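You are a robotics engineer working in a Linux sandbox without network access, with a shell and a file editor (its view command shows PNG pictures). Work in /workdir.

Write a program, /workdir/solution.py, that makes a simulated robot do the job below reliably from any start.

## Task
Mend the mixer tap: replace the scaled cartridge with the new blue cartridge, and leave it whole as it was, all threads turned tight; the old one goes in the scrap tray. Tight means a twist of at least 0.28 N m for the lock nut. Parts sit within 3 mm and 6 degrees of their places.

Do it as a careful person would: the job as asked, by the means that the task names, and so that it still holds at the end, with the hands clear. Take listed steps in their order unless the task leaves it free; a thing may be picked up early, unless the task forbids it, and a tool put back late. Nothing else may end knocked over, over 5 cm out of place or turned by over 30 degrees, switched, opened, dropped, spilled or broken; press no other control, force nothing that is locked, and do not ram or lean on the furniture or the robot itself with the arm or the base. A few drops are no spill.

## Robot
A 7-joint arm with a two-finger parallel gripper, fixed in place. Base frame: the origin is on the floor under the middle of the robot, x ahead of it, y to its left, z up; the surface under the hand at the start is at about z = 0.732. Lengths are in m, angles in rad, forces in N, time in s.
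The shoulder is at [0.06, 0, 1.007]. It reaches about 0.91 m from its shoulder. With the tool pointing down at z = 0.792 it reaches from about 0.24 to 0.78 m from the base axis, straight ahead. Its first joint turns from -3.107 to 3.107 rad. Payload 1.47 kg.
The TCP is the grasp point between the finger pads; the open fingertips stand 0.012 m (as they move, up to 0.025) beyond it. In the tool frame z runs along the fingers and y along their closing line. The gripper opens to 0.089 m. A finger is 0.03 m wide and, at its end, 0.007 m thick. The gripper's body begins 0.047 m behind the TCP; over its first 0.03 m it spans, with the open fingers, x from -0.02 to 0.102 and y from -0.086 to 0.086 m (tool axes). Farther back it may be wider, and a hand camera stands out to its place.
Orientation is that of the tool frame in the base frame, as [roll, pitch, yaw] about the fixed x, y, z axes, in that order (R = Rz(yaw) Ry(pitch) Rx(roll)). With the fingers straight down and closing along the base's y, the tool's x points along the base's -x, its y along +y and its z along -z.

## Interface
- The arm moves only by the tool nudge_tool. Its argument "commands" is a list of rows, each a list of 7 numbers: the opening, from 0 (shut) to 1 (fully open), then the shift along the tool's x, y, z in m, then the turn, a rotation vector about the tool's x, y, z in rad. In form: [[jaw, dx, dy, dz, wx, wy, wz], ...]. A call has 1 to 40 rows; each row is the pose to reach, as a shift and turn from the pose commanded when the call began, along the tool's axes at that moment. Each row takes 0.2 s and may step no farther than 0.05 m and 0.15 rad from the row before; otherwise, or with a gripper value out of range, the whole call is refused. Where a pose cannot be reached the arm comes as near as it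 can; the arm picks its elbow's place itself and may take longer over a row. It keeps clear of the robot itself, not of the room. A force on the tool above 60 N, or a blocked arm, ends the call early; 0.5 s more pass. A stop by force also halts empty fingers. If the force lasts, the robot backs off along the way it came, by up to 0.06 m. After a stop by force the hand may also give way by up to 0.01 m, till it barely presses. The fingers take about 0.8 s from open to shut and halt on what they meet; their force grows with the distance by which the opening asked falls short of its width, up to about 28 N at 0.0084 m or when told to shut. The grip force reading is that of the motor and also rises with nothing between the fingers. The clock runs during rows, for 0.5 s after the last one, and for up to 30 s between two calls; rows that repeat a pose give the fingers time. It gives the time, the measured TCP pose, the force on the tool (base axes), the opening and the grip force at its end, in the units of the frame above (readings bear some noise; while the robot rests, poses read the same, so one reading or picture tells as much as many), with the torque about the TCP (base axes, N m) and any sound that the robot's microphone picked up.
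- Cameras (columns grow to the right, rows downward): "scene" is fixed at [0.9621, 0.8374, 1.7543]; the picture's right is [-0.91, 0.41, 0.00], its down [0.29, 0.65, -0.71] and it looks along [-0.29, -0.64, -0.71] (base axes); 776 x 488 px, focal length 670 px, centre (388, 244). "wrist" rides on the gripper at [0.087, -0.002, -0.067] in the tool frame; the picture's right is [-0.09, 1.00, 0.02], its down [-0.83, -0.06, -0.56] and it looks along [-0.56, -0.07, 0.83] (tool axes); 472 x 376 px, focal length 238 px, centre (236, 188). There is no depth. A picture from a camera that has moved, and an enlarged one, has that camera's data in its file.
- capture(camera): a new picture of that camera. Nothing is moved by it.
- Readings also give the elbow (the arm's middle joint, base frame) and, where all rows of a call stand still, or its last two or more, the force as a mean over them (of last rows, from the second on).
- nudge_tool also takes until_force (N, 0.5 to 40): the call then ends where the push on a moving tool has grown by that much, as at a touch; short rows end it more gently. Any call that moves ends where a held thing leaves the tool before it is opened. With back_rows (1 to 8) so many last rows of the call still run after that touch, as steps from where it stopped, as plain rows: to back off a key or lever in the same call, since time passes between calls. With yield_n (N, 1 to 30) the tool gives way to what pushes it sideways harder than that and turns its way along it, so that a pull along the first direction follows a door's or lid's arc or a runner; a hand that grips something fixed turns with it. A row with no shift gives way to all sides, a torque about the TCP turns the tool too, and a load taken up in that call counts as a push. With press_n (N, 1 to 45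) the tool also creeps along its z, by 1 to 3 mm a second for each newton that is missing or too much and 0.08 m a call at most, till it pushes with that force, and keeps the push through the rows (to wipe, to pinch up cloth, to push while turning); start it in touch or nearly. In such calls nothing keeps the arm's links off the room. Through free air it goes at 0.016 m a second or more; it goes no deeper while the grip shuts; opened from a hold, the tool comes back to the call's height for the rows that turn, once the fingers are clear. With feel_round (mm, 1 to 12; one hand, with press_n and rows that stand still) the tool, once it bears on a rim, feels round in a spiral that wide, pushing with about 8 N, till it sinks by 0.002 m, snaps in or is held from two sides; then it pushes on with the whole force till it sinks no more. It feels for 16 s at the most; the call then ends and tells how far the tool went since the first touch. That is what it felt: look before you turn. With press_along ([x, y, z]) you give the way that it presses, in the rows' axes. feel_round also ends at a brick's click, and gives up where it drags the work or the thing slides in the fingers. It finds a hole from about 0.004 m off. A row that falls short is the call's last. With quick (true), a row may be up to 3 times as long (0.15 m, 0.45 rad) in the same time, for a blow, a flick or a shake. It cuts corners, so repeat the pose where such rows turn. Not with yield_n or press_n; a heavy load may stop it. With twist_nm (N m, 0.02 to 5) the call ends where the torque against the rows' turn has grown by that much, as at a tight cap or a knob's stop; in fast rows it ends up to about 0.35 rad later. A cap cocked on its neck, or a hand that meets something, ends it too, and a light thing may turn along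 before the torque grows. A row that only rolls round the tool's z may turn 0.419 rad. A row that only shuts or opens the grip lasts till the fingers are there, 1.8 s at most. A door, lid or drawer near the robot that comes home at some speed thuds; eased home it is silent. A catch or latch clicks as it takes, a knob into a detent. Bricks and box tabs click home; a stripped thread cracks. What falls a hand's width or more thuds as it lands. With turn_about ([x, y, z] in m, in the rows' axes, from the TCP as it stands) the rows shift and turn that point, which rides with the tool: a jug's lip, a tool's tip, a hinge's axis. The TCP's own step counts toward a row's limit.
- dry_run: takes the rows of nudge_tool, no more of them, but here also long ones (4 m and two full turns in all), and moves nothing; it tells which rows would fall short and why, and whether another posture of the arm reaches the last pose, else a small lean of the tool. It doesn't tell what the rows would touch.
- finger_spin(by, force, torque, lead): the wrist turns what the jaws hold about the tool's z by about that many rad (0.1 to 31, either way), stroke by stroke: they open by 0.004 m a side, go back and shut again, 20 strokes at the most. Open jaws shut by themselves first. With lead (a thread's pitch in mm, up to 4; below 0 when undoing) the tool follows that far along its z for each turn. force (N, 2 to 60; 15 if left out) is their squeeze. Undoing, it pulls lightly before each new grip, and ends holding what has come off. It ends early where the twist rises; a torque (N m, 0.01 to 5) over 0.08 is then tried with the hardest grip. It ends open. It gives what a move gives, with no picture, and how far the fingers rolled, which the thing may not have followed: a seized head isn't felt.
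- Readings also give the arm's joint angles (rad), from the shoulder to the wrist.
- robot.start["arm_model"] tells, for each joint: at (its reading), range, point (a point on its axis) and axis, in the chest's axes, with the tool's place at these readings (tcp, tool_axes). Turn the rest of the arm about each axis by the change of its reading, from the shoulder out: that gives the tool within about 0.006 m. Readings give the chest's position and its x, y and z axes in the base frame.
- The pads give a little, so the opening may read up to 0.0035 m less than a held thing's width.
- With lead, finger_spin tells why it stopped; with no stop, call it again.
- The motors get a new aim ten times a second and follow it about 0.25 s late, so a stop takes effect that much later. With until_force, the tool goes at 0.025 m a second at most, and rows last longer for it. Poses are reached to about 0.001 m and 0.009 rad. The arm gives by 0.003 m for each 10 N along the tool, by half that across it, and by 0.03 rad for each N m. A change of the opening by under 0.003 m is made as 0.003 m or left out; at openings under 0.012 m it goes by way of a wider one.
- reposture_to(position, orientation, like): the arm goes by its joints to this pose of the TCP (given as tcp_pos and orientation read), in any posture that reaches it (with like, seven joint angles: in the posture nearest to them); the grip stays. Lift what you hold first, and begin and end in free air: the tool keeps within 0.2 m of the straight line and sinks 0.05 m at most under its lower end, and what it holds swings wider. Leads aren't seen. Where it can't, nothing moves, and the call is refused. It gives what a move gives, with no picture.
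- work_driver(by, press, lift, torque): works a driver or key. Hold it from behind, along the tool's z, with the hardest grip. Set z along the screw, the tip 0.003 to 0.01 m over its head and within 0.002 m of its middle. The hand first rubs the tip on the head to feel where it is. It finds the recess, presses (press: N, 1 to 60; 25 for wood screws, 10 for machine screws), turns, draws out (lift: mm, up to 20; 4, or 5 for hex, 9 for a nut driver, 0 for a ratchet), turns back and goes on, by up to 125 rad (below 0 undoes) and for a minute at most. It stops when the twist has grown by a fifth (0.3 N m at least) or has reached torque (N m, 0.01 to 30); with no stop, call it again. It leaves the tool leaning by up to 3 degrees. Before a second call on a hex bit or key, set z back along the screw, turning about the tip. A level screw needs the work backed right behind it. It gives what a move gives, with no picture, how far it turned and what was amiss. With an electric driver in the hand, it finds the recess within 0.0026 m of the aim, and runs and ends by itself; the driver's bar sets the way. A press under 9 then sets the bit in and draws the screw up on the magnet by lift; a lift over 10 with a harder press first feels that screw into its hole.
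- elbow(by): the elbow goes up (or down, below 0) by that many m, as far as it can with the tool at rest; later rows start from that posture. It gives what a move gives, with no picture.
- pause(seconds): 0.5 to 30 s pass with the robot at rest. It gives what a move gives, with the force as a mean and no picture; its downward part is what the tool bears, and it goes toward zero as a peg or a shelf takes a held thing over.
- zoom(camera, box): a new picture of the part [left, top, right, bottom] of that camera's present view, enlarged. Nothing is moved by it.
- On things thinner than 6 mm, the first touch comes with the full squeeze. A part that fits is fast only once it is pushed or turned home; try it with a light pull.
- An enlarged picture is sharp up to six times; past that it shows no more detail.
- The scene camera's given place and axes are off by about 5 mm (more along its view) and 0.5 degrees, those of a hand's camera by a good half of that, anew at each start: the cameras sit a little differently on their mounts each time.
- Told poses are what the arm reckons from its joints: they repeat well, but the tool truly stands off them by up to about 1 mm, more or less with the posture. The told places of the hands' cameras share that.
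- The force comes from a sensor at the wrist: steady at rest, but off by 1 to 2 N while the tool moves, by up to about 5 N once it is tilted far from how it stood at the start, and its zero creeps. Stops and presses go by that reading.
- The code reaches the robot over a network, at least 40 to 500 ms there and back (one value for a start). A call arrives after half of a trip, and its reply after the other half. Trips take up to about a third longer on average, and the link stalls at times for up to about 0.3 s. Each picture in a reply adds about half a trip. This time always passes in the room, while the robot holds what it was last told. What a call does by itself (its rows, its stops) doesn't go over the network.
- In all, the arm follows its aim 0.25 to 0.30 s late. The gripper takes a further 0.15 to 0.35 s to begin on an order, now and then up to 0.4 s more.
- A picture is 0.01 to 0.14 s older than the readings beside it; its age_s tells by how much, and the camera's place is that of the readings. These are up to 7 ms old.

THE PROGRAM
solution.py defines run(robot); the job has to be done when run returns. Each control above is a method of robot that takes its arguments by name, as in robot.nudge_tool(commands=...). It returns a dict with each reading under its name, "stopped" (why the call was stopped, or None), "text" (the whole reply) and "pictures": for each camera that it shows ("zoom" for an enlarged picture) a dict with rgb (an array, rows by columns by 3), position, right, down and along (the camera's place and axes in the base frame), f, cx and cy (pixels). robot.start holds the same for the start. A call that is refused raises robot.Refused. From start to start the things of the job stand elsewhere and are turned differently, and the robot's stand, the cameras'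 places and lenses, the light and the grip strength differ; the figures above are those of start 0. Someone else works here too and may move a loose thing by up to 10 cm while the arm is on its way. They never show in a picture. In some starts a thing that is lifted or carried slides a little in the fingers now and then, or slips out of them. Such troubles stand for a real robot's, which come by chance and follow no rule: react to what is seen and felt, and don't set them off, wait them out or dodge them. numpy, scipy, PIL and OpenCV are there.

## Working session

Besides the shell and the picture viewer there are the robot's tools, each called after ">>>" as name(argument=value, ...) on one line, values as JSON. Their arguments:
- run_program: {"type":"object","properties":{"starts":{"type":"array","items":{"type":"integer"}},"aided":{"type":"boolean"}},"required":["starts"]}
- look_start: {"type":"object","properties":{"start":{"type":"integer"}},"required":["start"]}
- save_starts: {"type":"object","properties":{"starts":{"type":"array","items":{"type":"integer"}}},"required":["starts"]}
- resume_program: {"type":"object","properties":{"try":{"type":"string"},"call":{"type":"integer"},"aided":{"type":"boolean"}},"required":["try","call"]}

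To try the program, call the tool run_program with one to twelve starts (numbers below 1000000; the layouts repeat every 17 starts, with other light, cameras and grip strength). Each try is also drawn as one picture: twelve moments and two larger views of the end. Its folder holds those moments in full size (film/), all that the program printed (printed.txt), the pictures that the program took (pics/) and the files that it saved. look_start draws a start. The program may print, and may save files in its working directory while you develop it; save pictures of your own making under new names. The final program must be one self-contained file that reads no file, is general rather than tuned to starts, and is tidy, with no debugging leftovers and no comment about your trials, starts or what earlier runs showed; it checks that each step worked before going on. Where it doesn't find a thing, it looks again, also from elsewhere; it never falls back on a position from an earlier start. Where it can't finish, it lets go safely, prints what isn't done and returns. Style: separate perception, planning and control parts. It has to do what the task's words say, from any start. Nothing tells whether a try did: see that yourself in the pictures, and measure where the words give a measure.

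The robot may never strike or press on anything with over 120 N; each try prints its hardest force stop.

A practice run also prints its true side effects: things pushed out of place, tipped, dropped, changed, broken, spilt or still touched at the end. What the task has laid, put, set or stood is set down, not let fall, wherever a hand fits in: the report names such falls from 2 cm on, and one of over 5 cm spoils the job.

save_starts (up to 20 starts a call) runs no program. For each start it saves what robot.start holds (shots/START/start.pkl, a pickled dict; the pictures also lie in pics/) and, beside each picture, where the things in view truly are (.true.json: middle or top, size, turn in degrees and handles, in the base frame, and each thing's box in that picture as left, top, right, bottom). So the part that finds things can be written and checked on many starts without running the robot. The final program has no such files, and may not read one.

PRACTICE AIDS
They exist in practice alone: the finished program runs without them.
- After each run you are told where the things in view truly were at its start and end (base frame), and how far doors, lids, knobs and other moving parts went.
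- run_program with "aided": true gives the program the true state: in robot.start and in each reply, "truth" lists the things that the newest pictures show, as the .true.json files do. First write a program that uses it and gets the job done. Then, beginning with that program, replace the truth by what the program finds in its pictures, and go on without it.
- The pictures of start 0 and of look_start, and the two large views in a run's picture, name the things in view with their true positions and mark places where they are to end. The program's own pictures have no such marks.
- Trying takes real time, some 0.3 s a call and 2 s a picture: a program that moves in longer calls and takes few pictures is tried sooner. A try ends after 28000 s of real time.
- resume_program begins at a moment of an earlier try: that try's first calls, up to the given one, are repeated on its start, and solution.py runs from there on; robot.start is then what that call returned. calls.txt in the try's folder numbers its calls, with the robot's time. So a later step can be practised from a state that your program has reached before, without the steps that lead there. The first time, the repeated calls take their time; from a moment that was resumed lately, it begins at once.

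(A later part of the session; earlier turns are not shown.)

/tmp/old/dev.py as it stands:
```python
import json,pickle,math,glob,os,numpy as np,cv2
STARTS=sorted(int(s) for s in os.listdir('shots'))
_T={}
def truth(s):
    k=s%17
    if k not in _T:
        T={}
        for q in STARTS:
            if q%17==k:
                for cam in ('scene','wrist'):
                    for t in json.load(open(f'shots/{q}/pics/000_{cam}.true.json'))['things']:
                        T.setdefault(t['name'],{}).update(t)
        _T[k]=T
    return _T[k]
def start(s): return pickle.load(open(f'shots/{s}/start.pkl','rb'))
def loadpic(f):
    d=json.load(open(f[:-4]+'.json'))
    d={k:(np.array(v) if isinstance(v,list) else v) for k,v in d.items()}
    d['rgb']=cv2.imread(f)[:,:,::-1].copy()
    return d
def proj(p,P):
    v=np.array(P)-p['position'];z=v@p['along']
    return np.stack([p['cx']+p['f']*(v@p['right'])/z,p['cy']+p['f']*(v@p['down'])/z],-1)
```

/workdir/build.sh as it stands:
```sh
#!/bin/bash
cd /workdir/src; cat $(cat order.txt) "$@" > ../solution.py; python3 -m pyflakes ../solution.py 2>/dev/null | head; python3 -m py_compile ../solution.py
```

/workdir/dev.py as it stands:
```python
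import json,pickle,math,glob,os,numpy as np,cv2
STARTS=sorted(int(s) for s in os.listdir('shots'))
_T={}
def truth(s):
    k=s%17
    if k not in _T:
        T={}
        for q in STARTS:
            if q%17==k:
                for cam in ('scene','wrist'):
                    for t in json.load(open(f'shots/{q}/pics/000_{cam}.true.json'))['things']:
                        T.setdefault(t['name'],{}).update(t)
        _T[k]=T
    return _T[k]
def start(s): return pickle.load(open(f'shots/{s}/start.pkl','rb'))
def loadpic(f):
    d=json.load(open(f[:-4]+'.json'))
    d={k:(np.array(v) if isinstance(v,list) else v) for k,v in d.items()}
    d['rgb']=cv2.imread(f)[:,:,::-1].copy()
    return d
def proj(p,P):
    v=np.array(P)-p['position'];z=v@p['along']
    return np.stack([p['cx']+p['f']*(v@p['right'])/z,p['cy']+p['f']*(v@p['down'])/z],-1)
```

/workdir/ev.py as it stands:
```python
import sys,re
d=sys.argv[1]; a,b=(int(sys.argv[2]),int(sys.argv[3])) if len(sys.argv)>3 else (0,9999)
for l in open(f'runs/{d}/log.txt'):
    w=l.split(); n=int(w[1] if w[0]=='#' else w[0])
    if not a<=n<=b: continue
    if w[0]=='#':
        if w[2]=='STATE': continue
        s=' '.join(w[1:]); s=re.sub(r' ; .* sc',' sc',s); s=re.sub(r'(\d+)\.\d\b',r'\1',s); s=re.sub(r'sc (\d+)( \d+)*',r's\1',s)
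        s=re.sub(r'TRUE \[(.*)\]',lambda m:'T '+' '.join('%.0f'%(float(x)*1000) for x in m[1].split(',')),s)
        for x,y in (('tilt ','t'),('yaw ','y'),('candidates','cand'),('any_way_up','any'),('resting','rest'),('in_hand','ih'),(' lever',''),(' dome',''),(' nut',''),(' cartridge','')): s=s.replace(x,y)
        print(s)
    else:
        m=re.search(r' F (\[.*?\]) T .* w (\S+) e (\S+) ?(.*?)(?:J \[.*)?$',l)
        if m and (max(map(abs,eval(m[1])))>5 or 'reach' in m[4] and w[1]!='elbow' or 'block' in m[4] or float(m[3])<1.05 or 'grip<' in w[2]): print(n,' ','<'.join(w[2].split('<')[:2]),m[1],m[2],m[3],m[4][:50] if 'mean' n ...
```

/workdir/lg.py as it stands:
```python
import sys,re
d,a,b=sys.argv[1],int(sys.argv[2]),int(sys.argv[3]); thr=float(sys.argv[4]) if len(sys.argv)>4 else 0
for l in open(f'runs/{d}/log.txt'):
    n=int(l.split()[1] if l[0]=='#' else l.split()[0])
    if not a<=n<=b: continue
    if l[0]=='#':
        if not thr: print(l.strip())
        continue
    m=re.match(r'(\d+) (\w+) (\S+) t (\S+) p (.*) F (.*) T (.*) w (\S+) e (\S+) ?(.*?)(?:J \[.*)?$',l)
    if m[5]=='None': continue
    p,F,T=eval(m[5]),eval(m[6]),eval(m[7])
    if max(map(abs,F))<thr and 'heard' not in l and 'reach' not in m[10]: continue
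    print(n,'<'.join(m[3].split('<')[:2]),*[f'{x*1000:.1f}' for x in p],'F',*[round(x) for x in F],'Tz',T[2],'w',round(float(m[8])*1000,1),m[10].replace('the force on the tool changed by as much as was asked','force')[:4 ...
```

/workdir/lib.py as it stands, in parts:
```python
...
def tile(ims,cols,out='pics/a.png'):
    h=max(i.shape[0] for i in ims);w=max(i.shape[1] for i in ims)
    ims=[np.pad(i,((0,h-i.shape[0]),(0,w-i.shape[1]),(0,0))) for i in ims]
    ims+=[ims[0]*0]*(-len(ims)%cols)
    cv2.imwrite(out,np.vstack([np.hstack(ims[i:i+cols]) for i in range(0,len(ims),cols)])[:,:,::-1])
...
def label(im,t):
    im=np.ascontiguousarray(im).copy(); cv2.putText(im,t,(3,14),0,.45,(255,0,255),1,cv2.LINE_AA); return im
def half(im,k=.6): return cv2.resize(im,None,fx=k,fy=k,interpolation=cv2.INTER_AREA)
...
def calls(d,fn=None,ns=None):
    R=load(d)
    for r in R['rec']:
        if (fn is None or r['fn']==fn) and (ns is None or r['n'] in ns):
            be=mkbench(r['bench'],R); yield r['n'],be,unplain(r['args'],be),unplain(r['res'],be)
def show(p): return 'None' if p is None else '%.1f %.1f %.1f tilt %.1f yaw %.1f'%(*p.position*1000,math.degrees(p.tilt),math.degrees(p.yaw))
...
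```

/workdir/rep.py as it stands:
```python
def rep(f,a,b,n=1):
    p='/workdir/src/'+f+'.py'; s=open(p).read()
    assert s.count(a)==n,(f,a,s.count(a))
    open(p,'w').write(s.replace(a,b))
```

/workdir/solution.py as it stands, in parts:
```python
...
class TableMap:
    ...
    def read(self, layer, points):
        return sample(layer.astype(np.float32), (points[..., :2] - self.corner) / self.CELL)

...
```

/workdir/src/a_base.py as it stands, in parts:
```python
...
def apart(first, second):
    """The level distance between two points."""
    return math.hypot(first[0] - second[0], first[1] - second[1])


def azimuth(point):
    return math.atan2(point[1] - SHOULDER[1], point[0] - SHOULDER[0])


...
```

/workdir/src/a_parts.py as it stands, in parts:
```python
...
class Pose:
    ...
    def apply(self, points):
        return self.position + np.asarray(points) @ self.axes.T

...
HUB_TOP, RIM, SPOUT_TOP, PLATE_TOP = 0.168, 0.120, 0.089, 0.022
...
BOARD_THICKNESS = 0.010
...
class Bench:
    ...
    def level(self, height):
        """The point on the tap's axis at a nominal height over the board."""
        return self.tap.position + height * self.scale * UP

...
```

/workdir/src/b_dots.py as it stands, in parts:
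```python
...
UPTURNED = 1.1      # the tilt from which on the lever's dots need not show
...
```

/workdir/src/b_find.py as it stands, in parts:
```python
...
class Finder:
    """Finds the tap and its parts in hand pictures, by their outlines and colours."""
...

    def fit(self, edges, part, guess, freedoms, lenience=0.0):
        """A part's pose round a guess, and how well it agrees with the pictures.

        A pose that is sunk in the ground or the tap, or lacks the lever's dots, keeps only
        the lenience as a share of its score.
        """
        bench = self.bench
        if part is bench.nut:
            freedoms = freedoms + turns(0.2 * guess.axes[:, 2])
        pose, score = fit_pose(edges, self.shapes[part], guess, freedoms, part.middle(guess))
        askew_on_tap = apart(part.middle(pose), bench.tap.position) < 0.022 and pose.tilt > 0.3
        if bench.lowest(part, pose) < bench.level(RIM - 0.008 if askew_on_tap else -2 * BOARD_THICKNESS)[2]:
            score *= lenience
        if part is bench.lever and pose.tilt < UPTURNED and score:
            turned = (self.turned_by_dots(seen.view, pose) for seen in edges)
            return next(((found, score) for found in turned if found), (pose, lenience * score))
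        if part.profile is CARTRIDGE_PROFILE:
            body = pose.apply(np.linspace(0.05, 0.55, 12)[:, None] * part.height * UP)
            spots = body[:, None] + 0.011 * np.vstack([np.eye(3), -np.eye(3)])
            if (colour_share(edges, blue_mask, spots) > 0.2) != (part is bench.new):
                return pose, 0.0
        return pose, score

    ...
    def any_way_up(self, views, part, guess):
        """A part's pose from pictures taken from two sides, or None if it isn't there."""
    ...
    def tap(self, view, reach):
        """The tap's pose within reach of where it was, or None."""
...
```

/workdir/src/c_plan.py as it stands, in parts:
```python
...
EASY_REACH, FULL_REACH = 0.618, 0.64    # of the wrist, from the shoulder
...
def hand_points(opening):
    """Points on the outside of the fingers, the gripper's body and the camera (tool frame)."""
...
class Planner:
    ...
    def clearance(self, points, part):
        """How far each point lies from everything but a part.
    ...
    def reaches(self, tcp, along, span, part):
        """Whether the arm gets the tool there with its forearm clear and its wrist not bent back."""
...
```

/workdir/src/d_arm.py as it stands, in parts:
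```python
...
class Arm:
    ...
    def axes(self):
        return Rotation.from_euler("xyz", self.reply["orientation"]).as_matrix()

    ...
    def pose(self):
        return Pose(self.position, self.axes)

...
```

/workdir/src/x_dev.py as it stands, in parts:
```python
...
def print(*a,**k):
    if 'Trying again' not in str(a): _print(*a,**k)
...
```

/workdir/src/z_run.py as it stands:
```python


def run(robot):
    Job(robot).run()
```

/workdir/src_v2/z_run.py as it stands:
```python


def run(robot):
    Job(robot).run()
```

```bash
cd /workdir && for f in b_dots b_map d_arm; do python3 - <<E
p='src/$f.py'; s=open(p).read().rstrip('\n')+'\n'; open(p,'w').write(s)
E
done; ./build.sh z_run.py; awk 'BEGIN{b=0} /^$/{b++; if(b>2) print "blank",NR; next} {b=0}' solution.py; python3 ev.py 067_start423 270 345; echo; python3 ev.py 067_start424 55 160; python3 - <<'E'
from lib import *
ims=[]
for d,ns in (('067_start423',(280,345)),('067_start424',(55,140)),('067_start429',(480,660))):
    L=[(n,a) for n,be,a,res in calls(d,'any_way_up') if ns[0]<=n<=ns[1] and res is not None]
    for n,a in (L[0],L[-1]):
        for v in a[0]: ims.append(label(half(v.rgb,.7),f'{d} {n}'))
tile(ims,4)
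E
```

```text
274 ih old 0 0 69 t178 y0 s54 T 608 91 919 t0
274 approach old [0. 0. 0.]
280 DROP old [-170. 142. 251.] -> [-38. 87. 16.] t90
281 MISHAP a part slipped out of the fingers
286 cand old s22 T 528 34 767 t90
288 cand old s20 T 528 34 767 t90
290 cand old s20 T 528 34 767 t90
292 cand old 489 42 765 t92 y79 s50 T 528 34 767 t90
296 any old 490 42 763 t89 y75 s45 T 528 34 767 t90
296 approach old [-20. -40. 0.]
301 rest old 489 43 763 t89 y74 s55 T 528 34 767 t90
304 rest old 487 43 765 t90 y76 s60 T 528 34 767 t90
304 MISHAP the fingers did not get round the old
306 approach old [-20. -35. 0.]
313 rest old 489 43 765 t90 y76 s57 T 528 34 767 t90
316 rest old 489 43 765 t90 y75 s67 T 528 35 767 t90
316 MISHAP the fingers did not get round the old
318 approach old [160. 0. 21.]
328   slide<drag_clear [0.0, 0.0, 6.0] 0.0 1.278  
329 MISHAP the old lay where the fingers could not take it
335 cand old 401 140 816 t138 y110 s27 T 525 30 767 t90
339 any old None s15 T 525 30 767 t90
341 cand old 410 136 765 t97 y151 s30 T 525 30 767 t90

61 ih -1 0 27 t179 y-0 s71 T 448 520 915 t0
61 spot [-100. -49. 0.] r 0.6827 [-90. 0.]
64 DROP [-13. -6. 165.] -> [ 73. -49. 34.] t0
65 MISHAP a part slipped out of the fingers
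71 cand 470 497 874 t15 y10 s62 T 458 585 771 t0
75 any 473 496 871 t153 y127 s48 T 458 585 771 t0
75 approach [ 77. -10. 0.]
78 rest 470 495 868 t156 y128 s35 T 458 585 771 t0
81 rest 471 494 867 t156 y127 s36 T 458 585 771 t0
83 rest 468 486 867 t154 y127 s26 T 458 585 771 t0
83 MISHAP the fingers did not get round the
85 approach [-102. 35. 0.]
91 rest 471 494 870 t156 y127 s55 T 458 585 771 t0
94 rest 471 495 870 t156 y127 s56 T 458 585 771 t0
96 rest 472 493 872 t157 y128 s58 T 458 585 771 t0
97   set_opening<grip [3.9, 2.9, -0.2] 0.0465 1.1319  
98   set_opening<grip [2.1, 0.0, -0.9] 0.0525 1.1319  
98 MISHAP the was not gripped
106 cand 469 498 875 t14 y0 s59 T 458 584 771 t0
110 any 468 494 866 t158 y123 s48 T 458 584 771 t0
110 approach [73. 15. 0.]
118   slide<drag_clear [0.1, -0.7, 5.2] 0.0 1.207  
119 MISHAP the lay where the fingers could not take it
125 cand 469 498 874 t14 y1 s62 T 458 584 771 t0
129 any 472 495 871 t151 y127 s45 T 458 584 771 t0
129 approach [ 77. -10. 0.]
132 rest 473 493 868 t149 y127 s35 T 458 584 771 t0
135 rest None s28 T 458 584 771 t0
137 rest 476 493 867 t150 y127 s30 T 458 584 771 t0
138   set_opening<grip [0.6, 0.2, -0.1] 0.0465 1.1881  
139   set_opening<grip [0.8, 0.4, -0.3] 0.0525 1.1881  
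139 MISHAP the was not gripped
145 cand 469 497 872 t14 y7 s57 T 458 584 771 t0
149 any 472 495 869 t153 y125 s47 T 458 584 771 t0
149 approach [76. 15. 0.]
152 rest 468 499 871 t155 y125 s44 T 458 584 771 t0
155 rest 467 500 871 t157 y125 s46 T 458 584 771 t0
157 rest 467 502 869 t160 y125 s35 T 458 584 771 t0
158   set_opening<grip [0.4, 2.0, 0.2] 0.0465 1.212 heard: pop 
159   set_opening<grip [-0.4, 1.4, 0.2] 0.0532 1.2108 heard: snap 
159 MISHAP the was not gripped
```

View /workdir/pics/a.png

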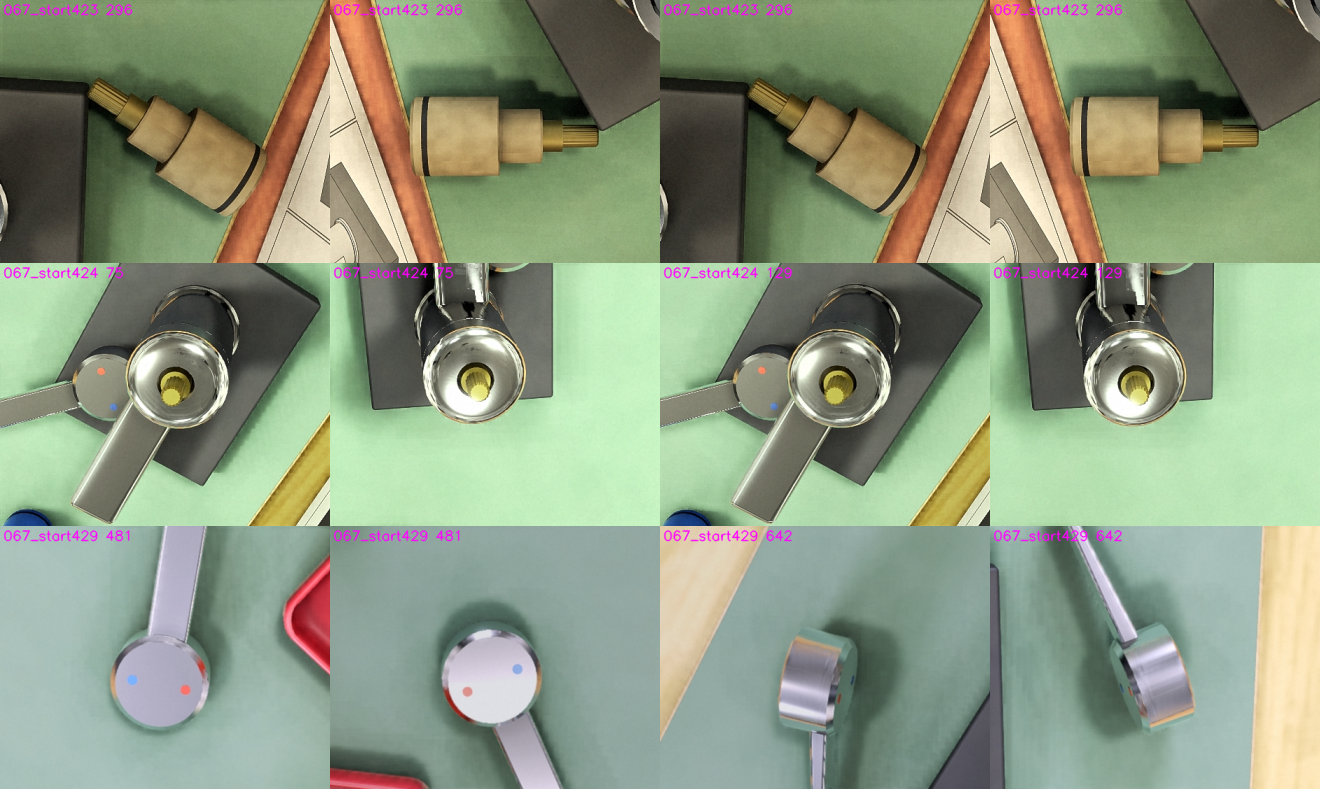

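```bash
cd /workdir && python3 lg.py 067_start423 297 330 | cut -c1-140; echo; python3 ev.py 067_start429 490 660 | grep -v "cand"
```

```text
297 sweep<travel 556.2 26.0 906.0 F 1 1 2 Tz 0.07 w 88.7  
298 sweep<travel 555.9 25.2 906.5 F 2 1 2 Tz 0.09 w 88.7  
299 raise_elbow<travel 555.8 25.9 905.6 F 1 1 2 Tz 0.12 w 88.7 out of reach, approached as far as the a
300 set_opening<reach_for 555.9 25.2 906.0 F 1 1 1 Tz 0.09 w 44.9  
# 301 resting old cartridge 489.5 43.1 763.6 tilt 89.3 yaw 74.9 sc 55 TRUE [0.528, 0.034, 0.767] tilt 90
302 descend<reach_for 554.9 26.1 905.6 F 2 1 1 Tz 0.11 w 44.9  
303 feel<descend 555.2 25.3 835.1 F 1 0 2 Tz 0.1 w 44.5 stopped in row 17: force; the commanded 
# 304 resting old cartridge 487.5 43.9 765.4 tilt 90.6 yaw 76.1 sc 60 TRUE [0.528, 0.034, 0.767] tilt 90
# 304 MISHAP the fingers did not get round the old cartridge
305 back_out<transfer 554.5 25.5 844.8 F 1 1 1 Tz 0.12 w 44.9  
306 rise<back_out 554.7 24.8 906.3 F 1 1 1 Tz 0.11 w 44.9  
# 306 STATE 3
# 306 approach old cartridge [-20. -35.   0.]
307 sweep<straighten 554.2 25.3 906.1 F 1 2 2 Tz 0.08 w 44.9  
308 raise_elbow<straighten 554.5 25.3 905.9 F 1 1 1 Tz 0.08 w 44.9 out of reach, approached as far as the a
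309 sweep<travel 552.7 26.7 905.9 F 1 1 1 Tz 0.07 w 44.9  
310 sweep<travel 552.2 26.6 906.1 F 1 1 1 Tz 0.11 w 44.9  
311 raise_elbow<travel 552.1 26.9 906.1 F 1 1 2 Tz 0.09 w 44.9 out of reach, approached as far as the a
312 set_opening<reach_for 552.1 26.9 906.1 F 1 1 1 Tz 0.1 w 44.9  
# 313 resting old cartridge 489.7 43.2 765.4 tilt 90.6 yaw 76.1 sc 57 TRUE [0.528, 0.034, 0.767] tilt 90
314 descend<reach_for 554.9 26.5 906.2 F 1 1 1 Tz 0.09 w 44.9  
315 feel<descend 554.7 26.4 832.9 F 0 0 3 Tz 0.14 w 44.5 stopped in row 17: force; the commanded 
# 316 resting old cartridge 489.9 43.7 765.8 tilt 90.2 yaw 75.5 sc 67 TRUE [0.528, 0.035, 0.767] tilt 90
# 316 MISHAP the fingers did not get round the old cartridge
317 back_out<transfer 554.8 26.5 842.8 F 1 1 1 Tz 0.1 w 44.9  
318 rise<back_out 554.8 26.7 906.6 F 1 1 1 Tz 0.12 w 44.9  
# 318 STATE 3
# 318 approach old cartridge [160.   0.  21.]
319 sweep<straighten 554.2 26.6 905.6 F 1 1 1 Tz 0.08 w 44.9  
320 raise_elbow<straighten 554.2 26.6 905.6 F 1 1 1 Tz 0.06 w 44.9 out of reach, approached as far as the a
321 sweep<travel 527.5 34.1 906.0 F 0 1 1 Tz -0.02 w 44.9  
322 set_opening<drag_clear 527.0 34.0 906.0 F 0 1 1 Tz -0.01 w 0.0  
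323 descend<drag_clear 527.0 34.0 906.0 F 0 1 1 Tz 0.0 w 0.0  
324 feel<descend 527.0 33.7 832.1 F 0 1 1 Tz -0.01 w 0.0  
325 feel<drag_clear 527.1 34.0 806.9 F 0 1 1 Tz 0.0 w 0.0 stopped in row 15: force; the commanded 
326 slide<drag_clear 527.4 33.9 806.7 F 0 2 4 Tz 0.0 w 0.0  
327 slide<drag_clear 527.3 33.8 806.7 F 2 1 4 Tz 0.0 w 0.0  
328 slide<drag_clear 527.4 34.1 806.6 F 0 0 6 Tz -0.01 w 0.0  
329 feel<drag_clear 546.3 -1.0 803.7 F 0 1 0 Tz -0.01 w 0.0  
# 329 MISHAP the old cartridge lay where the fingers could not take it
330 back_out<transfer 546.8 -0.9 813.7 F 0 1 1 Tz 0.0 w 0.0  

490   set_opening<grip [-0.6, -0.4, 0.1] 0.0409 1.165  
495 ih -0 -0 27 t179 y0 s68 T 616 331 924 t0
498 tap 446 446 747 t0 y122 s44
501 DROP [-17. -20. 164.] -> [ 34. -103. 16.] t90
502 MISHAP a part slipped out of the fingers
512 any 547 520 767 t90 y141 s39 T 515 531 763 t90
512 approach no grip
522 MISHAP the lay where the fingers could not take it
532 any None s19 T 497 560 763 t90
536 any None s42 T 497 560 763 t90
540 any None s22 T 497 560 763 t90
544 any None s31 T 497 560 763 t90
551 any None s25 T 497 560 763 t90
555 any 445 446 874 t174 y115 s46 T 497 560 763 t90
555 approach [66. 50. 0.]
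560 rest 447 448 879 t174 y115 s48 T 497 560 763 t90
563 rest 446 447 882 t175 y115 s60 T 497 560 763 t90
565 rest 447 447 883 t172 y115 s63 T 497 560 763 t90
566   set_opening<grip [-1.2, 0.1, 0.5] 0.0461 1.246  
567   set_opening<grip [-0.8, 0.2, 0.5] 0.0531 1.246  
567 MISHAP the was not gripped
579 any None s13 T 497 560 763 t90
583 any 448 447 874 t166 y114 s47 T 497 560 763 t90
583 approach [65. 0. 0.]
586 rest 445 452 876 t170 y114 s43 T 497 560 763 t90
589 rest 445 452 876 t170 y114 s42 T 497 560 763 t90
591 rest 444 454 875 t172 y114 s34 T 497 560 763 t90
592   set_opening<grip [1.6, 0.9, 0.1] 0.0461 1.241  
593   set_opening<grip [-0.8, -0.6, 0.1] 0.0531 1.241  
593 MISHAP the was not gripped
603 any None s13 T 497 560 763 t90
607 any None s12 T 497 560 763 t90
611 any None s15 T 497 560 763 t90
615 any 529 548 767 t91 y140 s35 T 497 560 763 t90
615 approach no grip
624   feel<drag_clear [-1.3, -1.0, -0.4] 0.0 1.079 out of reach, approached as far as the arm can: ro
624 MISHAP the lay where the fingers could not take it
634 any None s40 T 497 563 763 t90
638 any None s26 T 497 563 763 t90
642 any 528 551 766 t89 y142 s41 T 497 563 763 t90
642 approach no grip
653   feel<drag_clear [-0.3, -1.2, -2.4] 0.0 1.0431 the upper arm leant on something, up to 70 N | har
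653 MISHAP the lay where the fingers could not take it
654   back_out<transfer [-1.0, -0.7, -0.5] 0.0 1.0499 the upper arm leant on something, up to 46 N | har
```

```bash
cd /workdir && python3 - <<'E'
from rep import rep
rep('b_find','''        askew_on_tap = apart(part.middle(pose), bench.tap.position) < 0.022 and pose.tilt > 0.3
        if bench.lowest(part, pose) < bench.level(RIM - 0.008 if askew_on_tap else -2 * BOARD_THICKNESS)[2]:
            score *= lenience
''','''        if bench.sunken(part, pose):
            score *= lenience
''')
rep('a_parts','''    def others(self, part):''','''    def sunken(self, part, pose):
        """Whether a part at a pose would be sunk in the ground or askew in the tap."""
        lowest, middle = self.lowest(part, pose), part.middle(pose)
        if pose.tilt < 0.3 or apart(middle, self.tap.position) > 0.022:
            return lowest < self.level(-2 * BOARD_THICKNESS)[2]
        return (lowest < self.level(RIM - 0.008)[2]
                or any(middle[2] < cover.top + 0.003 for cover in (self.nut, self.dome) if cover.seated))

    def others(self, part):''')
rep('c_plan','- 0.02 * sum(np.abs','- 0.04 * sum(np.abs')
rep('c_plan','''            room = self.clearance(tool.apply(hand) + np.linspace(0, way, 3)[:, None], part).min()
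''','''            room = self.clearance(tool.apply(hand) + stages[:, None], part).min()
''')
rep('c_plan','''        hand, outward = hand_points(0), azimuth(top)
''','''        hand, outward, stages = hand_points(0), azimuth(top), np.linspace(0, way, 3)
''')
rep('c_plan','''self.reaches(tool.position, axes[:, 2], FULL_REACH, part):
                best_score, best = score, (tool''','''self.reaches(tool.position + stages, axes[:, 2], FULL_REACH, part).all():
                best_score, best = score, (tool''')
E
cat t30.py; cat > t43.py <<'E'
import lib
from lib import *
bt=lib.best_turn
def b(*a,**k):
    r=bt(*a,**k); print('   handle',show(r[0]),'%.2f'%r[1],r[0].axes[2].round(2)); return r
lib.best_turn=b
for d in ('067_start429','067_start424'):
  for n,be,a,res in calls(d,'any_way_up',(75,110,512,532,536,540,544,555,583,615,634,638,642)):
    print(d,n,show(a[2]),'|',show(res),'->',show(Finder(be).any_way_up(*a)))
E
python3 t43.py
```

```text
from lib import *
import lib,glob,re,sys,time
from multiprocessing import Pool
cv2.setNumThreads(1)
def cases(d):
    T={}
    for l in open(f'runs/{d}/log.txt'):
        m=re.match(r'# (\d+) any_way_up .* TRUE \[(.*)\] tilt (\d+)',l)
        if m: T[int(m[1])]=(np.array(eval(m[2])),int(m[3]))
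    if not T: return []
    out=[]; seen=[]
    for n,be,(views,part,guess),res in calls(d,'any_way_up'):
        if n not in T: continue
        c,t=T[n]; near=np.linalg.norm(np.cross(unit(c-views[0].position),unit(part.middle(guess)-views[0].position)))<.14
        key=(part.name,tuple((c*200).round()),near,tuple((guess.position*30).round()))
        if key in seen or (n<50 and int(d[-1])%3): continue
        seen.append(key); t0=time.time(); F=Finder(be); p=F.any_way_up(views,part,guess)
        if p is None: r='none' if not near else 'MISS'
        else:
            m=p.apply([0.0355*be.scale*bool(part.handle),0,part.height*(.55 if part.handle else .5)]); e=(m-c)*1000
            r=('ok' if np.linalg.norm(e)<9 and abs(math.degrees(p.tilt)-t)<12 else 'BAD')+' e %.1f %.1f tilt %.0f'%(np.linalg.norm(e[:2]),e[2],math.degrees(p.tilt))
        out.append((d,n,part.name[:5],t,r,'%.2f'%getattr(F,'sc',0),'%.0fs'%(time.time()-t0)))
    lib._RC.clear(); return out
if __name__=='__main__':
    ds=[d[5:-8] for d in sorted(glob.glob('runs/0[3-9]*/rec.pkl'))]
    A=[x for o in Pool(2).map(cases,ds,1) for x in o]
    for x in A:
        if x[4][:2] not in('ok','no') or len(sys.argv)>1: print(*x)
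    ok=np.array([[float(v) for v in (x[4].split()[2],x[4].split()[3],abs(float(x[4].split()[5])-x[3]))] for x in A if x[4][:2]=='ok'])
    print(len(A),'ok',len(ok),'none',sum(x[4]=='none' for x in A),'rms',np.sqrt((ok**2).mean(0)),'max',abs(ok).max(0))
    print('ok scores',sorted(x[5] for x in A if x[4][:2]=='ok')[:12],'none',sorted(x[5] for x in A if x[4]=='none')[-8:])
   handle 547.0 520.0 767.8 tilt 90.2 yaw 141.9 0.57 [-0.28 -0.96 -0.  ]
067_start429 512 534.5 504.6 755.3 tilt 92.5 yaw -45.3 | 547.0 520.0 767.8 tilt 90.2 yaw 141.9 -> 547.0 520.0 767.8 tilt 90.2 yaw 141.9
   handle 505.0 421.6 764.1 tilt 107.7 yaw -142.2 0.14 [-0.29  0.91 -0.3 ]
   handle 504.8 421.5 762.5 tilt 104.2 yaw -141.4 0.13 [-0.27  0.93 -0.25]
   handle 504.8 420.2 760.9 tilt 105.8 yaw -143.9 0.19 [-0.24  0.93 -0.27]
067_start429 532 492.1 438.6 761.9 tilt 85.5 yaw 23.6 | None -> None
067_start429 536 437.4 445.1 827.9 tilt 8.5 yaw 10.6 | None -> None
   handle 507.3 564.3 793.4 tilt 97.9 yaw 54.2 0.35 [-0.99 -0.01 -0.14]
   handle 479.6 543.8 770.5 tilt 81.3 yaw -174.0 0.52 [0.97 0.21 0.15]
   handle 479.8 543.1 773.0 tilt 80.9 yaw 139.5 0.62 [-0.77  0.62  0.16]
067_start429 540 496.1 563.2 781.9 tilt 94.0 yaw -37.0 | None -> None
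   handle 517.2 534.1 767.1 tilt 90.0 yaw 141.3 0.32 [-0.96  0.28 -0.  ]
   handle 529.6 553.9 758.1 tilt 97.6 yaw 147.4 0.51 [ 0.47 -0.87 -0.13]
   handle 529.6 553.8 758.0 tilt 97.0 yaw 146.6 0.46 [ 0.44 -0.89 -0.12]
067_start429 544 532.3 544.0 758.7 tilt 84.5 yaw 33.0 | None -> None
067_start429 555 442.5 447.2 871.6 tilt 5.0 yaw -11.8 | 445.5 446.6 874.8 tilt 174.6 yaw 115.0 -> None
067_start429 583 450.2 447.1 865.0 tilt 3.2 yaw -10.4 | 448.6 447.9 874.5 tilt 166.4 yaw 114.5 -> None
   handle 529.7 548.7 767.3 tilt 91.0 yaw 140.8 0.56 [-0.31 -0.95 -0.02]
067_start429 615 507.8 543.2 754.8 tilt 94.1 yaw 54.8 | 529.7 548.7 767.3 tilt 91.0 yaw 140.8 -> 529.7 548.7 767.3 tilt 91.0 yaw 140.8
067_start429 634 441.1 442.8 833.2 tilt 3.0 yaw 7.7 | None -> None
   handle 514.9 565.2 771.1 tilt 97.6 yaw 114.9 0.51 [-0.97 -0.22 -0.13]
   handle 514.9 565.1 771.0 tilt 97.2 yaw 117.2 0.61 [-0.96 -0.24 -0.13]
   handle 514.9 565.2 771.5 tilt 98.0 yaw 88.9 0.47 [-0.99 -0.09 -0.14]
067_start429 638 513.6 565.2 773.1 tilt 93.2 yaw -41.9 | None -> None
   handle 528.9 551.4 766.9 tilt 89.1 yaw 142.1 0.58 [-0.22 -0.98  0.02]
067_start429 642 516.5 537.6 756.9 tilt 91.9 yaw -44.5 | 528.9 551.4 766.9 tilt 89.1 yaw 142.1 -> 528.9 551.4 766.9 tilt 89.1 yaw 142.1
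   handle 472.8 494.5 875.1 tilt 140.5 yaw 127.2 0.50 [ 0.64 -0.04 -0.77]
   handle 475.9 491.9 885.1 tilt 142.5 yaw 122.9 0.41 [ 0.56 -0.24 -0.79]
   handle 476.1 491.8 885.4 tilt 135.9 yaw 120.6 0.47 [ 0.66 -0.24 -0.72]
067_start424 75 470.2 497.5 874.6 tilt 15.4 yaw 10.4 | 473.1 496.2 871.1 tilt 153.4 yaw 127.7 -> None
   handle 462.1 502.2 878.6 tilt 153.9 yaw 132.1 0.41 [-0.44  0.05 -0.9 ]
067_start424 110 469.5 498.3 875.3 tilt 14.3 yaw 0.3 | 468.5 494.1 866.3 tilt 158.3 yaw 123.7 -> 462.1 502.2 878.6 tilt 153.9 yaw 132.1
```

```bash
cd /workdir && python3 - <<'E'
from rep import rep
import re
s=open('src/a_parts.py').read(); a=s.index('    def sunken'); b=s.index('    def others'); open('src/a_parts.py','w').write(s[:a]+s[b:])
rep('b_find','if bench.sunken(part, pose):','if not self.plausible(part, pose):')
rep('b_find','''    def fit(self, edges''','''    def plausible(self, part, pose):
        """No part is sunk in the ground or the tap, and an upturned lever can't stay on the stem."""
        bench, lowest = self.bench, self.bench.lowest(part, pose)
        if pose.tilt < 0.3 or apart(part.middle(pose), bench.tap.position) > 0.022:
            return lowest > bench.level(-2 * BOARD_THICKNESS)[2]
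        upturned_lever = part is bench.lever and pose.tilt > UPTURNED
        return lowest > bench.level(HUB_TOP if upturned_lever else RIM - 0.008)[2]

    def fit(self, edges''')
rep('b_find','''        A pose that is sunk in the ground or the tap, or lacks the lever's dots, keeps only
        the lenience as a share of its score.
''','''        A pose that is not plausible, or lacks the lever's dots, keeps only the lenience as a
        share of its score.
''')
rep('c_plan','''            if score > best_score and self.reaches(tool.position + stages, axes[:, 2], FULL_REACH, part).all():
''','''            if score > best_score and all(self.reaches(tool.position + stages, axes[:, 2], FULL_REACH, part)):
''')
E
python3 t43.py | grep -v handle | cut -c1-16,90-; grep STATE runs/067_start42[349]/log.txt | head -40 | tr '\n' ' '; python3 mkres.py 067_start423:@283:1 067_start424:@67:1 067_start429:@504:1
```

```text
067_start429 512141.9 -> 547.0 520.0 767.8 tilt 90.2 yaw 141.9
067_start429 532
067_start429 536
067_start429 540
067_start429 544
067_start429 555115.0 -> None
067_start429 583114.5 -> None
067_start429 61540.8 -> 529.7 548.7 767.3 tilt 91.0 yaw 140.8
067_start429 634
067_start429 638
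067_start429 642142.1 -> 528.9 551.4 766.9 tilt 89.1 yaw 142.1
067_start424 75 27.7 -> None
067_start424 11023.7 -> None
runs/067_start423/log.txt:# 44 STATE 0 runs/067_start423/log.txt:# 73 STATE 1 runs/067_start423/log.txt:# 104 STATE 1 runs/067_start423/log.txt:# 136 STATE 2 runs/067_start423/log.txt:# 212 STATE 3 runs/067_start423/log.txt:# 283 STATE 3 runs/067_start423/log.txt:# 306 STATE 3 runs/067_start423/log.txt:# 318 STATE 3 runs/067_start423/log.txt:# 331 STATE 3 runs/067_start423/log.txt:# 364 STATE 3 runs/067_start423/log.txt:# 376 STATE 3 runs/067_start423/log.txt:# 389 STATE 3 runs/067_start423/log.txt:# 407 STATE 3 runs/067_start423/log.txt:# 419 STATE 3 runs/067_start424/log.txt:# 43 STATE 0 runs/067_start424/log.txt:# 67 STATE 0 runs/067_start424/log.txt:# 85 STATE 0 runs/067_start424/log.txt:# 100 STATE 0 runs/067_start424/log.txt:# 121 STATE 0 runs/067_start424/log.txt:# 141 STATE 0 runs/067_start424/log.txt:# 161 STATE 0 runs/067_start424/log.txt:# 180 STATE 0 runs/067_start424/log.txt:# 200 STATE 0 runs/067_start424/log.txt:# 214 STATE 0 runs/067_start429/log.txt:# 44 STATE 0 runs/067_start429/log.txt:# 72 STATE 1 runs/067_start429/log.txt:# 103 STATE 2 runs/067_start429/log.txt:# 168 STATE 3 runs/067_start429/log.txt:# 219 STATE 4 runs/067_start429/log.txt:# 284 STATE 5 runs/067_start429/log.txt:# 304 STATE 5 runs/067_start429/log.txt:# 424 STATE 6 runs/067_start429/log.txt:# 464 STATE 7 runs/067_start429/log.txt:# 473 STATE 7 runs/067_start429/log.txt:# 504 STATE 7 runs/067_start429/log.txt:# 524 STATE 7 runs/067_start429/log.txt:# 569 STATE 7 runs/067_start429/log.txt:# 595 STATE 7 runs/067_start429/log.txt:# 626 STATE 7 runs/067_start429/log.txt:# 655 STATE 7 067_start423 call 283
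067_start424 call 67
067_start429 call 504
```

>>> resume_program(try="067_start424", call=67, aided=true)

```text
start 424: the program ran to its end; ended at 469 s after 135 calls; force stops 0; side effects: none; picture: runs/070_start424/film.png
truly, at the start (base frame, m): blue cartridge middle [0.366, 0.657, 0.776], turned -77.0 degrees; cover dome middle [0.469, 0.497, 0.854], turned -139.0 degrees; tap lever middle [0.448, 0.521, 0.877], turned -139.0 degrees; scrap tray top [0.581, 0.294, 0.741], turned 27.0 degrees
truly, at the end (base frame, m): blue cartridge middle [0.366, 0.657, 0.776], turned -77.0 degrees; cover dome middle [0.469, 0.497, 0.854], turned -139.0 degrees; tap lever middle [0.458, 0.585, 0.771], turned 176.0 degrees; scaled cartridge middle [0.469, 0.497, 0.842], turned -139.0 degrees; scrap tray top [0.581, 0.294, 0.741], turned 27.0 degrees; mixer tap middle [0.45, 0.519, 0.791], turned -139.0 degrees; mixer tap leaflet middle [0.313, 0.331, 0.86], turned 132.0 degrees; green work board middle [0.495, 0.527, 0.732], turned 129.0 degrees; scrap tray middle [0.581, 0.294, 0.748], turned 27.0 degrees
86 mishap: the fingers did not get round the lever 
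94 mishap: the fingers did not get round the lever 
105 mishap: the lever lay where the fingers could not take it 
125 mishap: the fingers did not get round the lever 
133 mishap: the fingers did not get round the lever 
143 mishap: the lever lay where the fingers could not take it 
163 mishap: the fingers did not get round the lever 
171 mishap: the fingers did not get round the lever 
181 mishap: the lever lay where the fingers could not take it 
Stopped: the fingers did not get round the lever. Not done: take off the lever.
```

>>> resume_program(try="067_start423", call=283, aided=true)

```text
start 423: the program ran to its end; ended at 864 s after 152 calls; force stops 0; side effects: tap worn was dropped, not set down; picture: runs/071_start423/film.png
truly, at the start (base frame, m): blue cartridge middle [0.609, 0.339, 0.789], turned 94.0 degrees; cover dome middle [0.603, 0.093, 0.868], turned -166.0 degrees; tap lever middle [0.595, 0.124, 0.891], turned -166.0 degrees; scrap tray top [0.546, -0.115, 0.754], turned -81.0 degrees; mixer tap leaflet middle [0.37, 0.151, 0.873], turned 92.0 degrees
truly, at the end (base frame, m): blue cartridge middle [0.609, 0.339, 0.789], turned 94.0 degrees; lock nut middle [0.655, 0.244, 0.759], turned 172.0 degrees; cover dome middle [0.703, 0.148, 0.76], turned 103.0 degrees; tap lever middle [0.668, -0.039, 0.762], turned -1.0 degrees; scaled cartridge middle [0.546, -0.116, 0.793], turned 156.0 degrees; scrap tray top [0.546, -0.115, 0.754], turned -81.0 degrees; mixer tap middle [0.598, 0.12, 0.804], turned -164.0 degrees; green work board middle [0.631, 0.098, 0.745], turned 89.0 degrees; scrap tray middle [0.546, -0.115, 0.761], turned -81.0 degrees; mixer tap leaflet middle [0.37, 0.151, 0.873], turned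 92.0 degrees
305 mishap: the fingers did not get round the old cartridge 
324 mishap: a part slipped out of the fingers old cartridge
386 mishap: a part slipped out of the fingers old cartridge
Stopped: test over. Not done: put the old cartridge in the tray.
```

>>> resume_program(try="067_start429", call=504, aided=true)

```text
start 429: the program ran to its end; ended at 3718 s after 684 calls; force stops 0; side effects: none; picture: runs/072_start429/film.png
truly, at the start (base frame, m): blue cartridge middle [0.291, 0.612, 0.785], turned 106.0 degrees; cover dome middle [0.446, 0.447, 0.864], turned -147.0 degrees; tap lever middle [0.429, 0.473, 0.887], turned -147.0 degrees; scrap tray top [0.545, 0.249, 0.751], turned -84.0 degrees; mixer tap middle [0.43, 0.472, 0.8], turned -147.0 degrees; mixer tap leaflet middle [0.206, 0.385, 0.87], turned 124.0 degrees; scrap tray middle [0.545, 0.249, 0.757], turned -84.0 degrees; green work board middle [0.472, 0.467, 0.742], turned 124.0 degrees
truly, at the end (base frame, m): blue cartridge middle [0.446, 0.446, 0.852], turned 159.0 degrees; cover dome middle [0.446, 0.447, 0.864], turned -147.0 degrees; tap lever middle [0.471, 0.64, 0.763], turned -34.0 degrees; scaled cartridge middle [0.545, 0.249, 0.789], turned 117.0 degrees; scrap tray top [0.545, 0.249, 0.751], turned -84.0 degrees; scrap tray middle [0.545, 0.249, 0.757], turned -84.0 degrees; mixer tap middle [0.43, 0.471, 0.8], turned -147.0 degrees; green work board middle [0.472, 0.467, 0.742], turned 124.0 degrees
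523 mishap: the lever was not gripped 
547 mishap: the lever was not gripped 
579 mishap: the lever lay where the fingers could not take it 
599 mishap: the lever lay where the fingers could not take it 
631 mishap: the lever lay where the fingers could not take it 
825 mishap: the lever lay where the fingers could not take it 
846 mishap: the lever lay where the fingers could not take it 
878 mishap: the lever lay where the fingers could not take it 
Stopped: the lever was not found. Not done: push on the lever.
```

```bash
cd /workdir && python3 ev.py 071_start423 305 440 | grep -v cand; python3 lg.py 071_start423 316 325; python3 lg.py 071_start423 380 387;  echo; python3 ev.py 070_start424 60 110; python3 lg.py 070_start424 80 105
```

```text
305 rest old 489 43 765 t90 y75 s66 T 528 34 767 t90
305 MISHAP the fingers did not get round the old
307 approach old [160. 0. 21.]
313 rest old 490 43 766 t89 y73 s68 T 528 34 767 t90
316 rest old 490 43 766 t89 y74 s71 T 528 34 767 t90
318 rest old 490 43 766 t89 y74 s69 T 528 34 767 t90
319   set_opening<grip [1.9, 6.4, 7.2] 0.0221 1.148  
324 MISHAP a part slipped out of the fingers
337 any old 512 57 765 t90 y27 s52 T 530 25 767 t90
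337 approach old [110. 55. 0.]
342 rest old 512 57 765 t90 y27 s50 T 530 25 767 t90
345 rest old 512 57 767 t89 y27 s54 T 530 25 767 t90
347 rest old 512 57 766 t88 y27 s52 T 530 25 767 t90
348   set_opening<grip [1.2, 1.1, 2.3] 0.0224 1.158  
352 ih old 29 1 63 t145 y109 s52 T 530 24 939 t90
352 spot old [-95. 32. 0.] r 0.5361 [-90. 0.]
359 ih old 28 0 63 t144 y108 s54 T 596 -6 924 t1
363 ih old 29 0 63 t144 y109 s52 T 596 -7 815 t0
367 rest old 595 -8 750 t0 y156 s67 T 596 -6 789 t0
367 approach old [30. 0. 0.]
373 rest old 596 -7 750 t0 y156 s69 T 596 -6 789 t0
376 rest old 596 -7 749 t0 y156 s70 T 596 -6 789 t0
378 rest old 596 -7 750 t0 y156 s70 T 596 -6 789 t0
379   set_opening<grip [0.1, 0.6, 1.5] 0.0224 1.252  
384 ih old 0 0 63 t179 y-127 s55 T 595 -6 919 t0
384 approach old [0. 0. 0.]
386 MISHAP a part slipped out of the fingers
396 any old 592 -39 748 t0 y3 s68 T 592 -38 789 t0
396 approach old [0. 0. 0.]
399 rest old 592 -39 748 t0 y3 s69 T 592 -38 789 t0
402 rest old 592 -39 750 t0 y3 s73 T 592 -38 789 t0
404 rest old 593 -39 750 t0 y3 s70 T 592 -38 789 t0
405   set_opening<grip [0.0, 1.3, 1.8] 0.0221 1.2551  
410 ih old 0 0 63 t179 y-7 s54 T 592 -38 919 t0
410 approach old [0. 0. 0.]
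416 approach old [0. 0. 0.]
419 ih old 0 0 63 t179 y-7 s53 T 546 -116 920 t1
423 ih old 0 0 63 t179 y-7 s54 T 546 -116 819 t1
427 rest old 546 -116 754 t0 y-5 s71 T 546 -116 793 t0
431 rest old 546 -117 754 t0 y-5 s72 T 546 -116 793 t0
434 tap 606 90 750 t0 y105 s50
# 316 resting old cartridge 490.8 43.2 766.3 tilt 89.6 yaw 74.3 sc 71 TRUE [0.528, 0.034, 0.767] tilt 90
317 feel<reach_for 547.6 21.9 787.5 F 0 1 1 Tz 0.0 w 44.9  
# 318 resting old cartridge 490.7 43.3 766.3 tilt 89.7 yaw 74.6 sc 69 TRUE [0.528, 0.034, 0.767] tilt 90
319 set_opening<grip 548.2 26.3 791.2 F 2 6 7 Tz 0.02 w 22.1  
320 slide<take 547.1 23.5 791.7 F 0 2 2 Tz -0.01 w 22.1  
321 slide<take 547.9 23.7 795.2 F 0 1 1 Tz -0.01 w 21.8  
322 slide<take 547.8 23.9 799.7 F 0 1 1 Tz 0.01 w 21.8  
323 rise<take 548.4 23.8 909.7 F 0 1 0 Tz -0.01 w 0.0 stopped in row 7: the held thing left th
324 rise<take 548.4 23.8 909.7 F 0 1 1 Tz -0.01 w 0.0  
# 324 MISHAP a part slipped out of the fingers
325 back_out<transfer 548.1 23.7 920.1 F 0 1 0 Tz 0.0 w 0.0  
380 slide<take 595.5 -7.3 817.8 F 1 1 0 Tz -0.02 w 22.4  
381 slide<take 595.5 -7.1 821.5 F 0 1 1 Tz -0.01 w 22.4  
382 slide<take 595.2 -7.2 823.8 F 0 1 1 Tz -0.02 w 22.4  
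383 rise<take 595.0 -6.8 944.0 F 0 1 0 Tz -0.01 w 22.4  
# 384 in_hand old cartridge 0.9 0.5 63.3 tilt 179.2 yaw -127.8 sc 55 TRUE [0.595, -0.006, 0.919] tilt 0
# 384 approach old cartridge [0. 0. 0.]
385 sweep<travel 590.1 -73.4 943.8 F 0 2 1 Tz -0.01 w 0.0 heard: thud | stopped in row 4: the held
386 sweep<travel 590.1 -74.3 943.9 F 0 1 1 Tz 0.0 w 0.0  
# 386 MISHAP a part slipped out of the fingers
387 back_out<transfer 589.9 -74.1 954.0 F 0 1 1 Tz -0.01 w 0.0  

72 cand 470 497 874 t15 y-1 s65 T 458 585 771 t0
76 any None s48 T 458 585 771 t0
80 any 455 553 762 t1 y85 s35 T 458 585 771 t0
80 approach [31. 0. 0.]
83 rest 456 554 762 t1 y87 s38 T 458 585 771 t0
86 rest 455 553 759 t0 y86 s60 T 458 585 771 t0
86 MISHAP the fingers did not get round the
88 approach [32. 25. 0.]
91 rest 455 553 759 t0 y86 s64 T 458 585 771 t0
94 rest 455 553 759 t0 y86 s63 T 458 585 771 t0
94 MISHAP the fingers did not get round the
96 approach [60. 0. 0.]
105 MISHAP the lay where the fingers could not take it
# 80 any_way_up lever 455.0 553.6 762.8 tilt 1.5 yaw 85.6 sc 35 35 35 35 TRUE [0.458, 0.585, 0.771] tilt 0
# 80 approach lever [31.  0.  0.]
81 sweep<travel 454.7 553.7 928.4 F 0 1 0 Tz -0.01 w 88.9  
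82 set_opening<reach_for 454.7 553.7 927.8 F 0 1 0 Tz -0.01 w 52.8  
# 83 resting lever 456.0 554.5 762.8 tilt 1.5 yaw 87.1 sc 38 38 TRUE [0.458, 0.585, 0.771] tilt 0
84 descend<reach_for 455.6 554.4 927.7 F 0 1 0 Tz -0.01 w 52.8  
85 feel<descend 456.1 554.8 836.3 F 0 0 1 Tz 0.0 w 52.8 stopped in row 21: force; the commanded 
# 86 resting lever 455.0 553.7 759.9 tilt 0.6 yaw 86.6 sc 60 TRUE [0.458, 0.585, 0.771] tilt 0
# 86 MISHAP the fingers did not get round the lever
87 back_out<transfer 456.0 554.7 846.4 F 0 1 0 Tz -0.02 w 52.8  
88 rise<back_out 456.0 554.5 927.3 F 0 1 0 Tz -0.01 w 52.8  
# 88 STATE 0
# 88 approach lever [32. 25.  0.]
89 sweep<travel 454.6 547.6 928.2 F -1 2 0 Tz -0.11 w 52.8  
90 set_opening<reach_for 454.9 547.0 928.2 F -1 2 0 Tz -0.07 w 52.8  
# 91 resting lever 455.4 553.5 759.9 tilt 0.6 yaw 86.1 sc 64 TRUE [0.458, 0.585, 0.771] tilt 0
92 descend<reach_for 454.9 547.0 928.3 F -1 2 0 Tz -0.07 w 52.8  
93 feel<descend 455.7 546.3 838.2 F -1 1 2 Tz -0.05 w 52.8 stopped in row 22: force; the commanded 
# 94 resting lever 455.2 553.9 759.4 tilt 0.1 yaw 86.2 sc 63 TRUE [0.458, 0.585, 0.771] tilt 0
# 94 MISHAP the fingers did not get round the lever
95 back_out<transfer 455.6 545.6 848.4 F -1 2 0 Tz -0.07 w 52.8  
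96 rise<back_out 456.0 545.5 928.1 F -1 2 0 Tz -0.08 w 52.8  
# 96 STATE 0
# 96 approach lever [60.  0.  0.]
97 sweep<travel 457.4 548.9 928.0 F 0 1 0 Tz -0.01 w 52.8  
98 set_opening<drag_clear 457.3 548.8 927.9 F 0 1 0 Tz -0.01 w 0.0  
99 descend<drag_clear 457.4 549.7 927.9 F 0 1 0 Tz -0.01 w 0.0  
100 feel<descend 456.7 549.3 830.0 F 0 1 0 Tz 0.0 w 0.0  
101 feel<drag_clear 457.0 549.4 826.7 F 0 1 1 Tz 0.0 w 0.0 stopped in row 4: force; the commanded p
102 slide<drag_clear 457.1 549.5 826.7 F -1 0 3 Tz 0.0 w 0.0  
103 slide<drag_clear 457.1 549.5 826.7 F -1 1 4 Tz -0.01 w 0.0  
104 slide<drag_clear 457.1 549.5 826.7 F 0 1 5 Tz 0.0 w 0.0  
105 feel<drag_clear 484.9 577.0 823.5 F 0 1 0 Tz -0.01 w 0.0  
# 105 MISHAP the lever lay where the fingers could not take it
```

```bash
cd /workdir && python3 ev.py 072_start429 500 640 | grep -v "cand\|any None"; cat src/x_drop.py
```

```text
513 any 444 449 857 t23 y35 s48 T 515 531 763 t90
513 approach [-14. 0. 0.]
516 rest None s43 T 515 531 763 t90
519 rest None s40 T 515 531 763 t90
521 rest None s30 T 515 531 763 t90
522   set_opening<grip [-2.8, 1.7, 13.0] 0.0093 1.246  
523   set_opening<grip [-1.0, -0.6, -0.1] 0.0525 1.2459  
523 MISHAP the was not gripped
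537 any 444 449 857 t23 y36 s45 T 515 531 763 t90
537 approach [-13. 25. 0.]
540 rest None s53 T 515 531 763 t90
543 rest None s49 T 515 531 763 t90
545 rest None s36 T 515 531 763 t90
546   set_opening<grip [-5.3, 2.5, 2.3] 0.0447 1.2791  
547   set_opening<grip [-1.1, 0.3, 0.2] 0.0531 1.2791  
547 MISHAP the was not gripped
569 any 549 521 760 t94 y140 s33 T 515 531 763 t90
569 approach no grip
578   slide<drag_clear [-1.6, -1.5, 5.2] 0.0 1.165  
579   feel<drag_clear [0.0, -1.0, 6.0] 0.0 1.1529  
579 MISHAP the lay where the fingers could not take it
589 any 530 552 766 t90 y142 s42 T 498 563 763 t90
589 approach no grip
599 MISHAP the lay where the fingers could not take it
621 any 520 589 766 t89 y142 s39 T 488 601 763 t90
621 approach no grip
631 MISHAP the lay where the fingers could not take it

DROP_P=0.35
def inject(spy,job):
    rng=np.random.default_rng(int(abs(spy.start['pictures']['scene']['rgb'].sum()))%100000+SEED)
    S=dict(left=None,n=0,step=None)
    run0=Arm.run; grip0=Hand.grip
    def grip(self,part):
        grip0(self,part)
        if sys._getframe(1).f_code.co_name!='take': return
        if S['step']!=spy.step: S['step']=spy.step; S['n']=0
        S['n']+=1
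        S['left']=rng.uniform(0.02,0.40) if S['n']<=NDROP and rng.random()<DROP_P else None
    Hand.grip=grip
    def run(self,poses,**stops):
        names=[]; f=sys._getframe(1)
        while f: names.append(f.f_code.co_name); f=f.f_back
        if self.gripping and S['left'] is not None and not stops and not {'slide','relax','screw','waggle'}&set(names):
            here=self.aim
            for k,(p,_) in enumerate(poses):
                S['left']-=np.linalg.norm(p-here); here=p
                if S['left']<0:
                    S['left']=None; part=job.scout.hand.held; poses=poses[:k+2]; w=(self.opening+0.012)/0.089
                    rows=[[self.jaw if i<k-1 else w,*(self.aim_axes.T@(p-self.aim)),*Rotation.from_matrix(self.aim_axes.T@a).as_rotvec()] for i,(p,a) in enumerate(poses+poses[-1:]*3)]
                    self.reply=self.robot.nudge_tool(commands=np.array(rows[:40]).tolist())
                    self.aim,self.aim_axes=poses[-1]
                    spy.capture(camera='scene'); spy.capture(camera='wrist'); t=spy.truth.get(NAMES[part.name]); T=job.scout.bench.tap.inverse()
                    spy.note('DROP',part.name,(T.apply(job.scout.hand.held_pose.position)*1000).round(),'->',(T.apply(t['centre'])*1000).round() if t and t['n']>=spy.n-1 else 'unseen','tilt',str(t and t['tilt']))
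                    return run0(self,[(self.aim+0.03*UP,self.aim_axes)]*3)
        return run0(self,poses,**stops)
    Arm.run=run
SEED,NDROP=0,1
def run(robot):
    spy=Spy(robot); instrument(spy); job=Job(spy); inject(spy,job)
    global print
    p0=print
    def print(*a,**k):
        if 'slipped' not in str(a) or k: p0(*a,**k)
    try: job.run()
    except Exception: print(traceback.format_exc()[-700:])
    finally: finish(spy,job)
```

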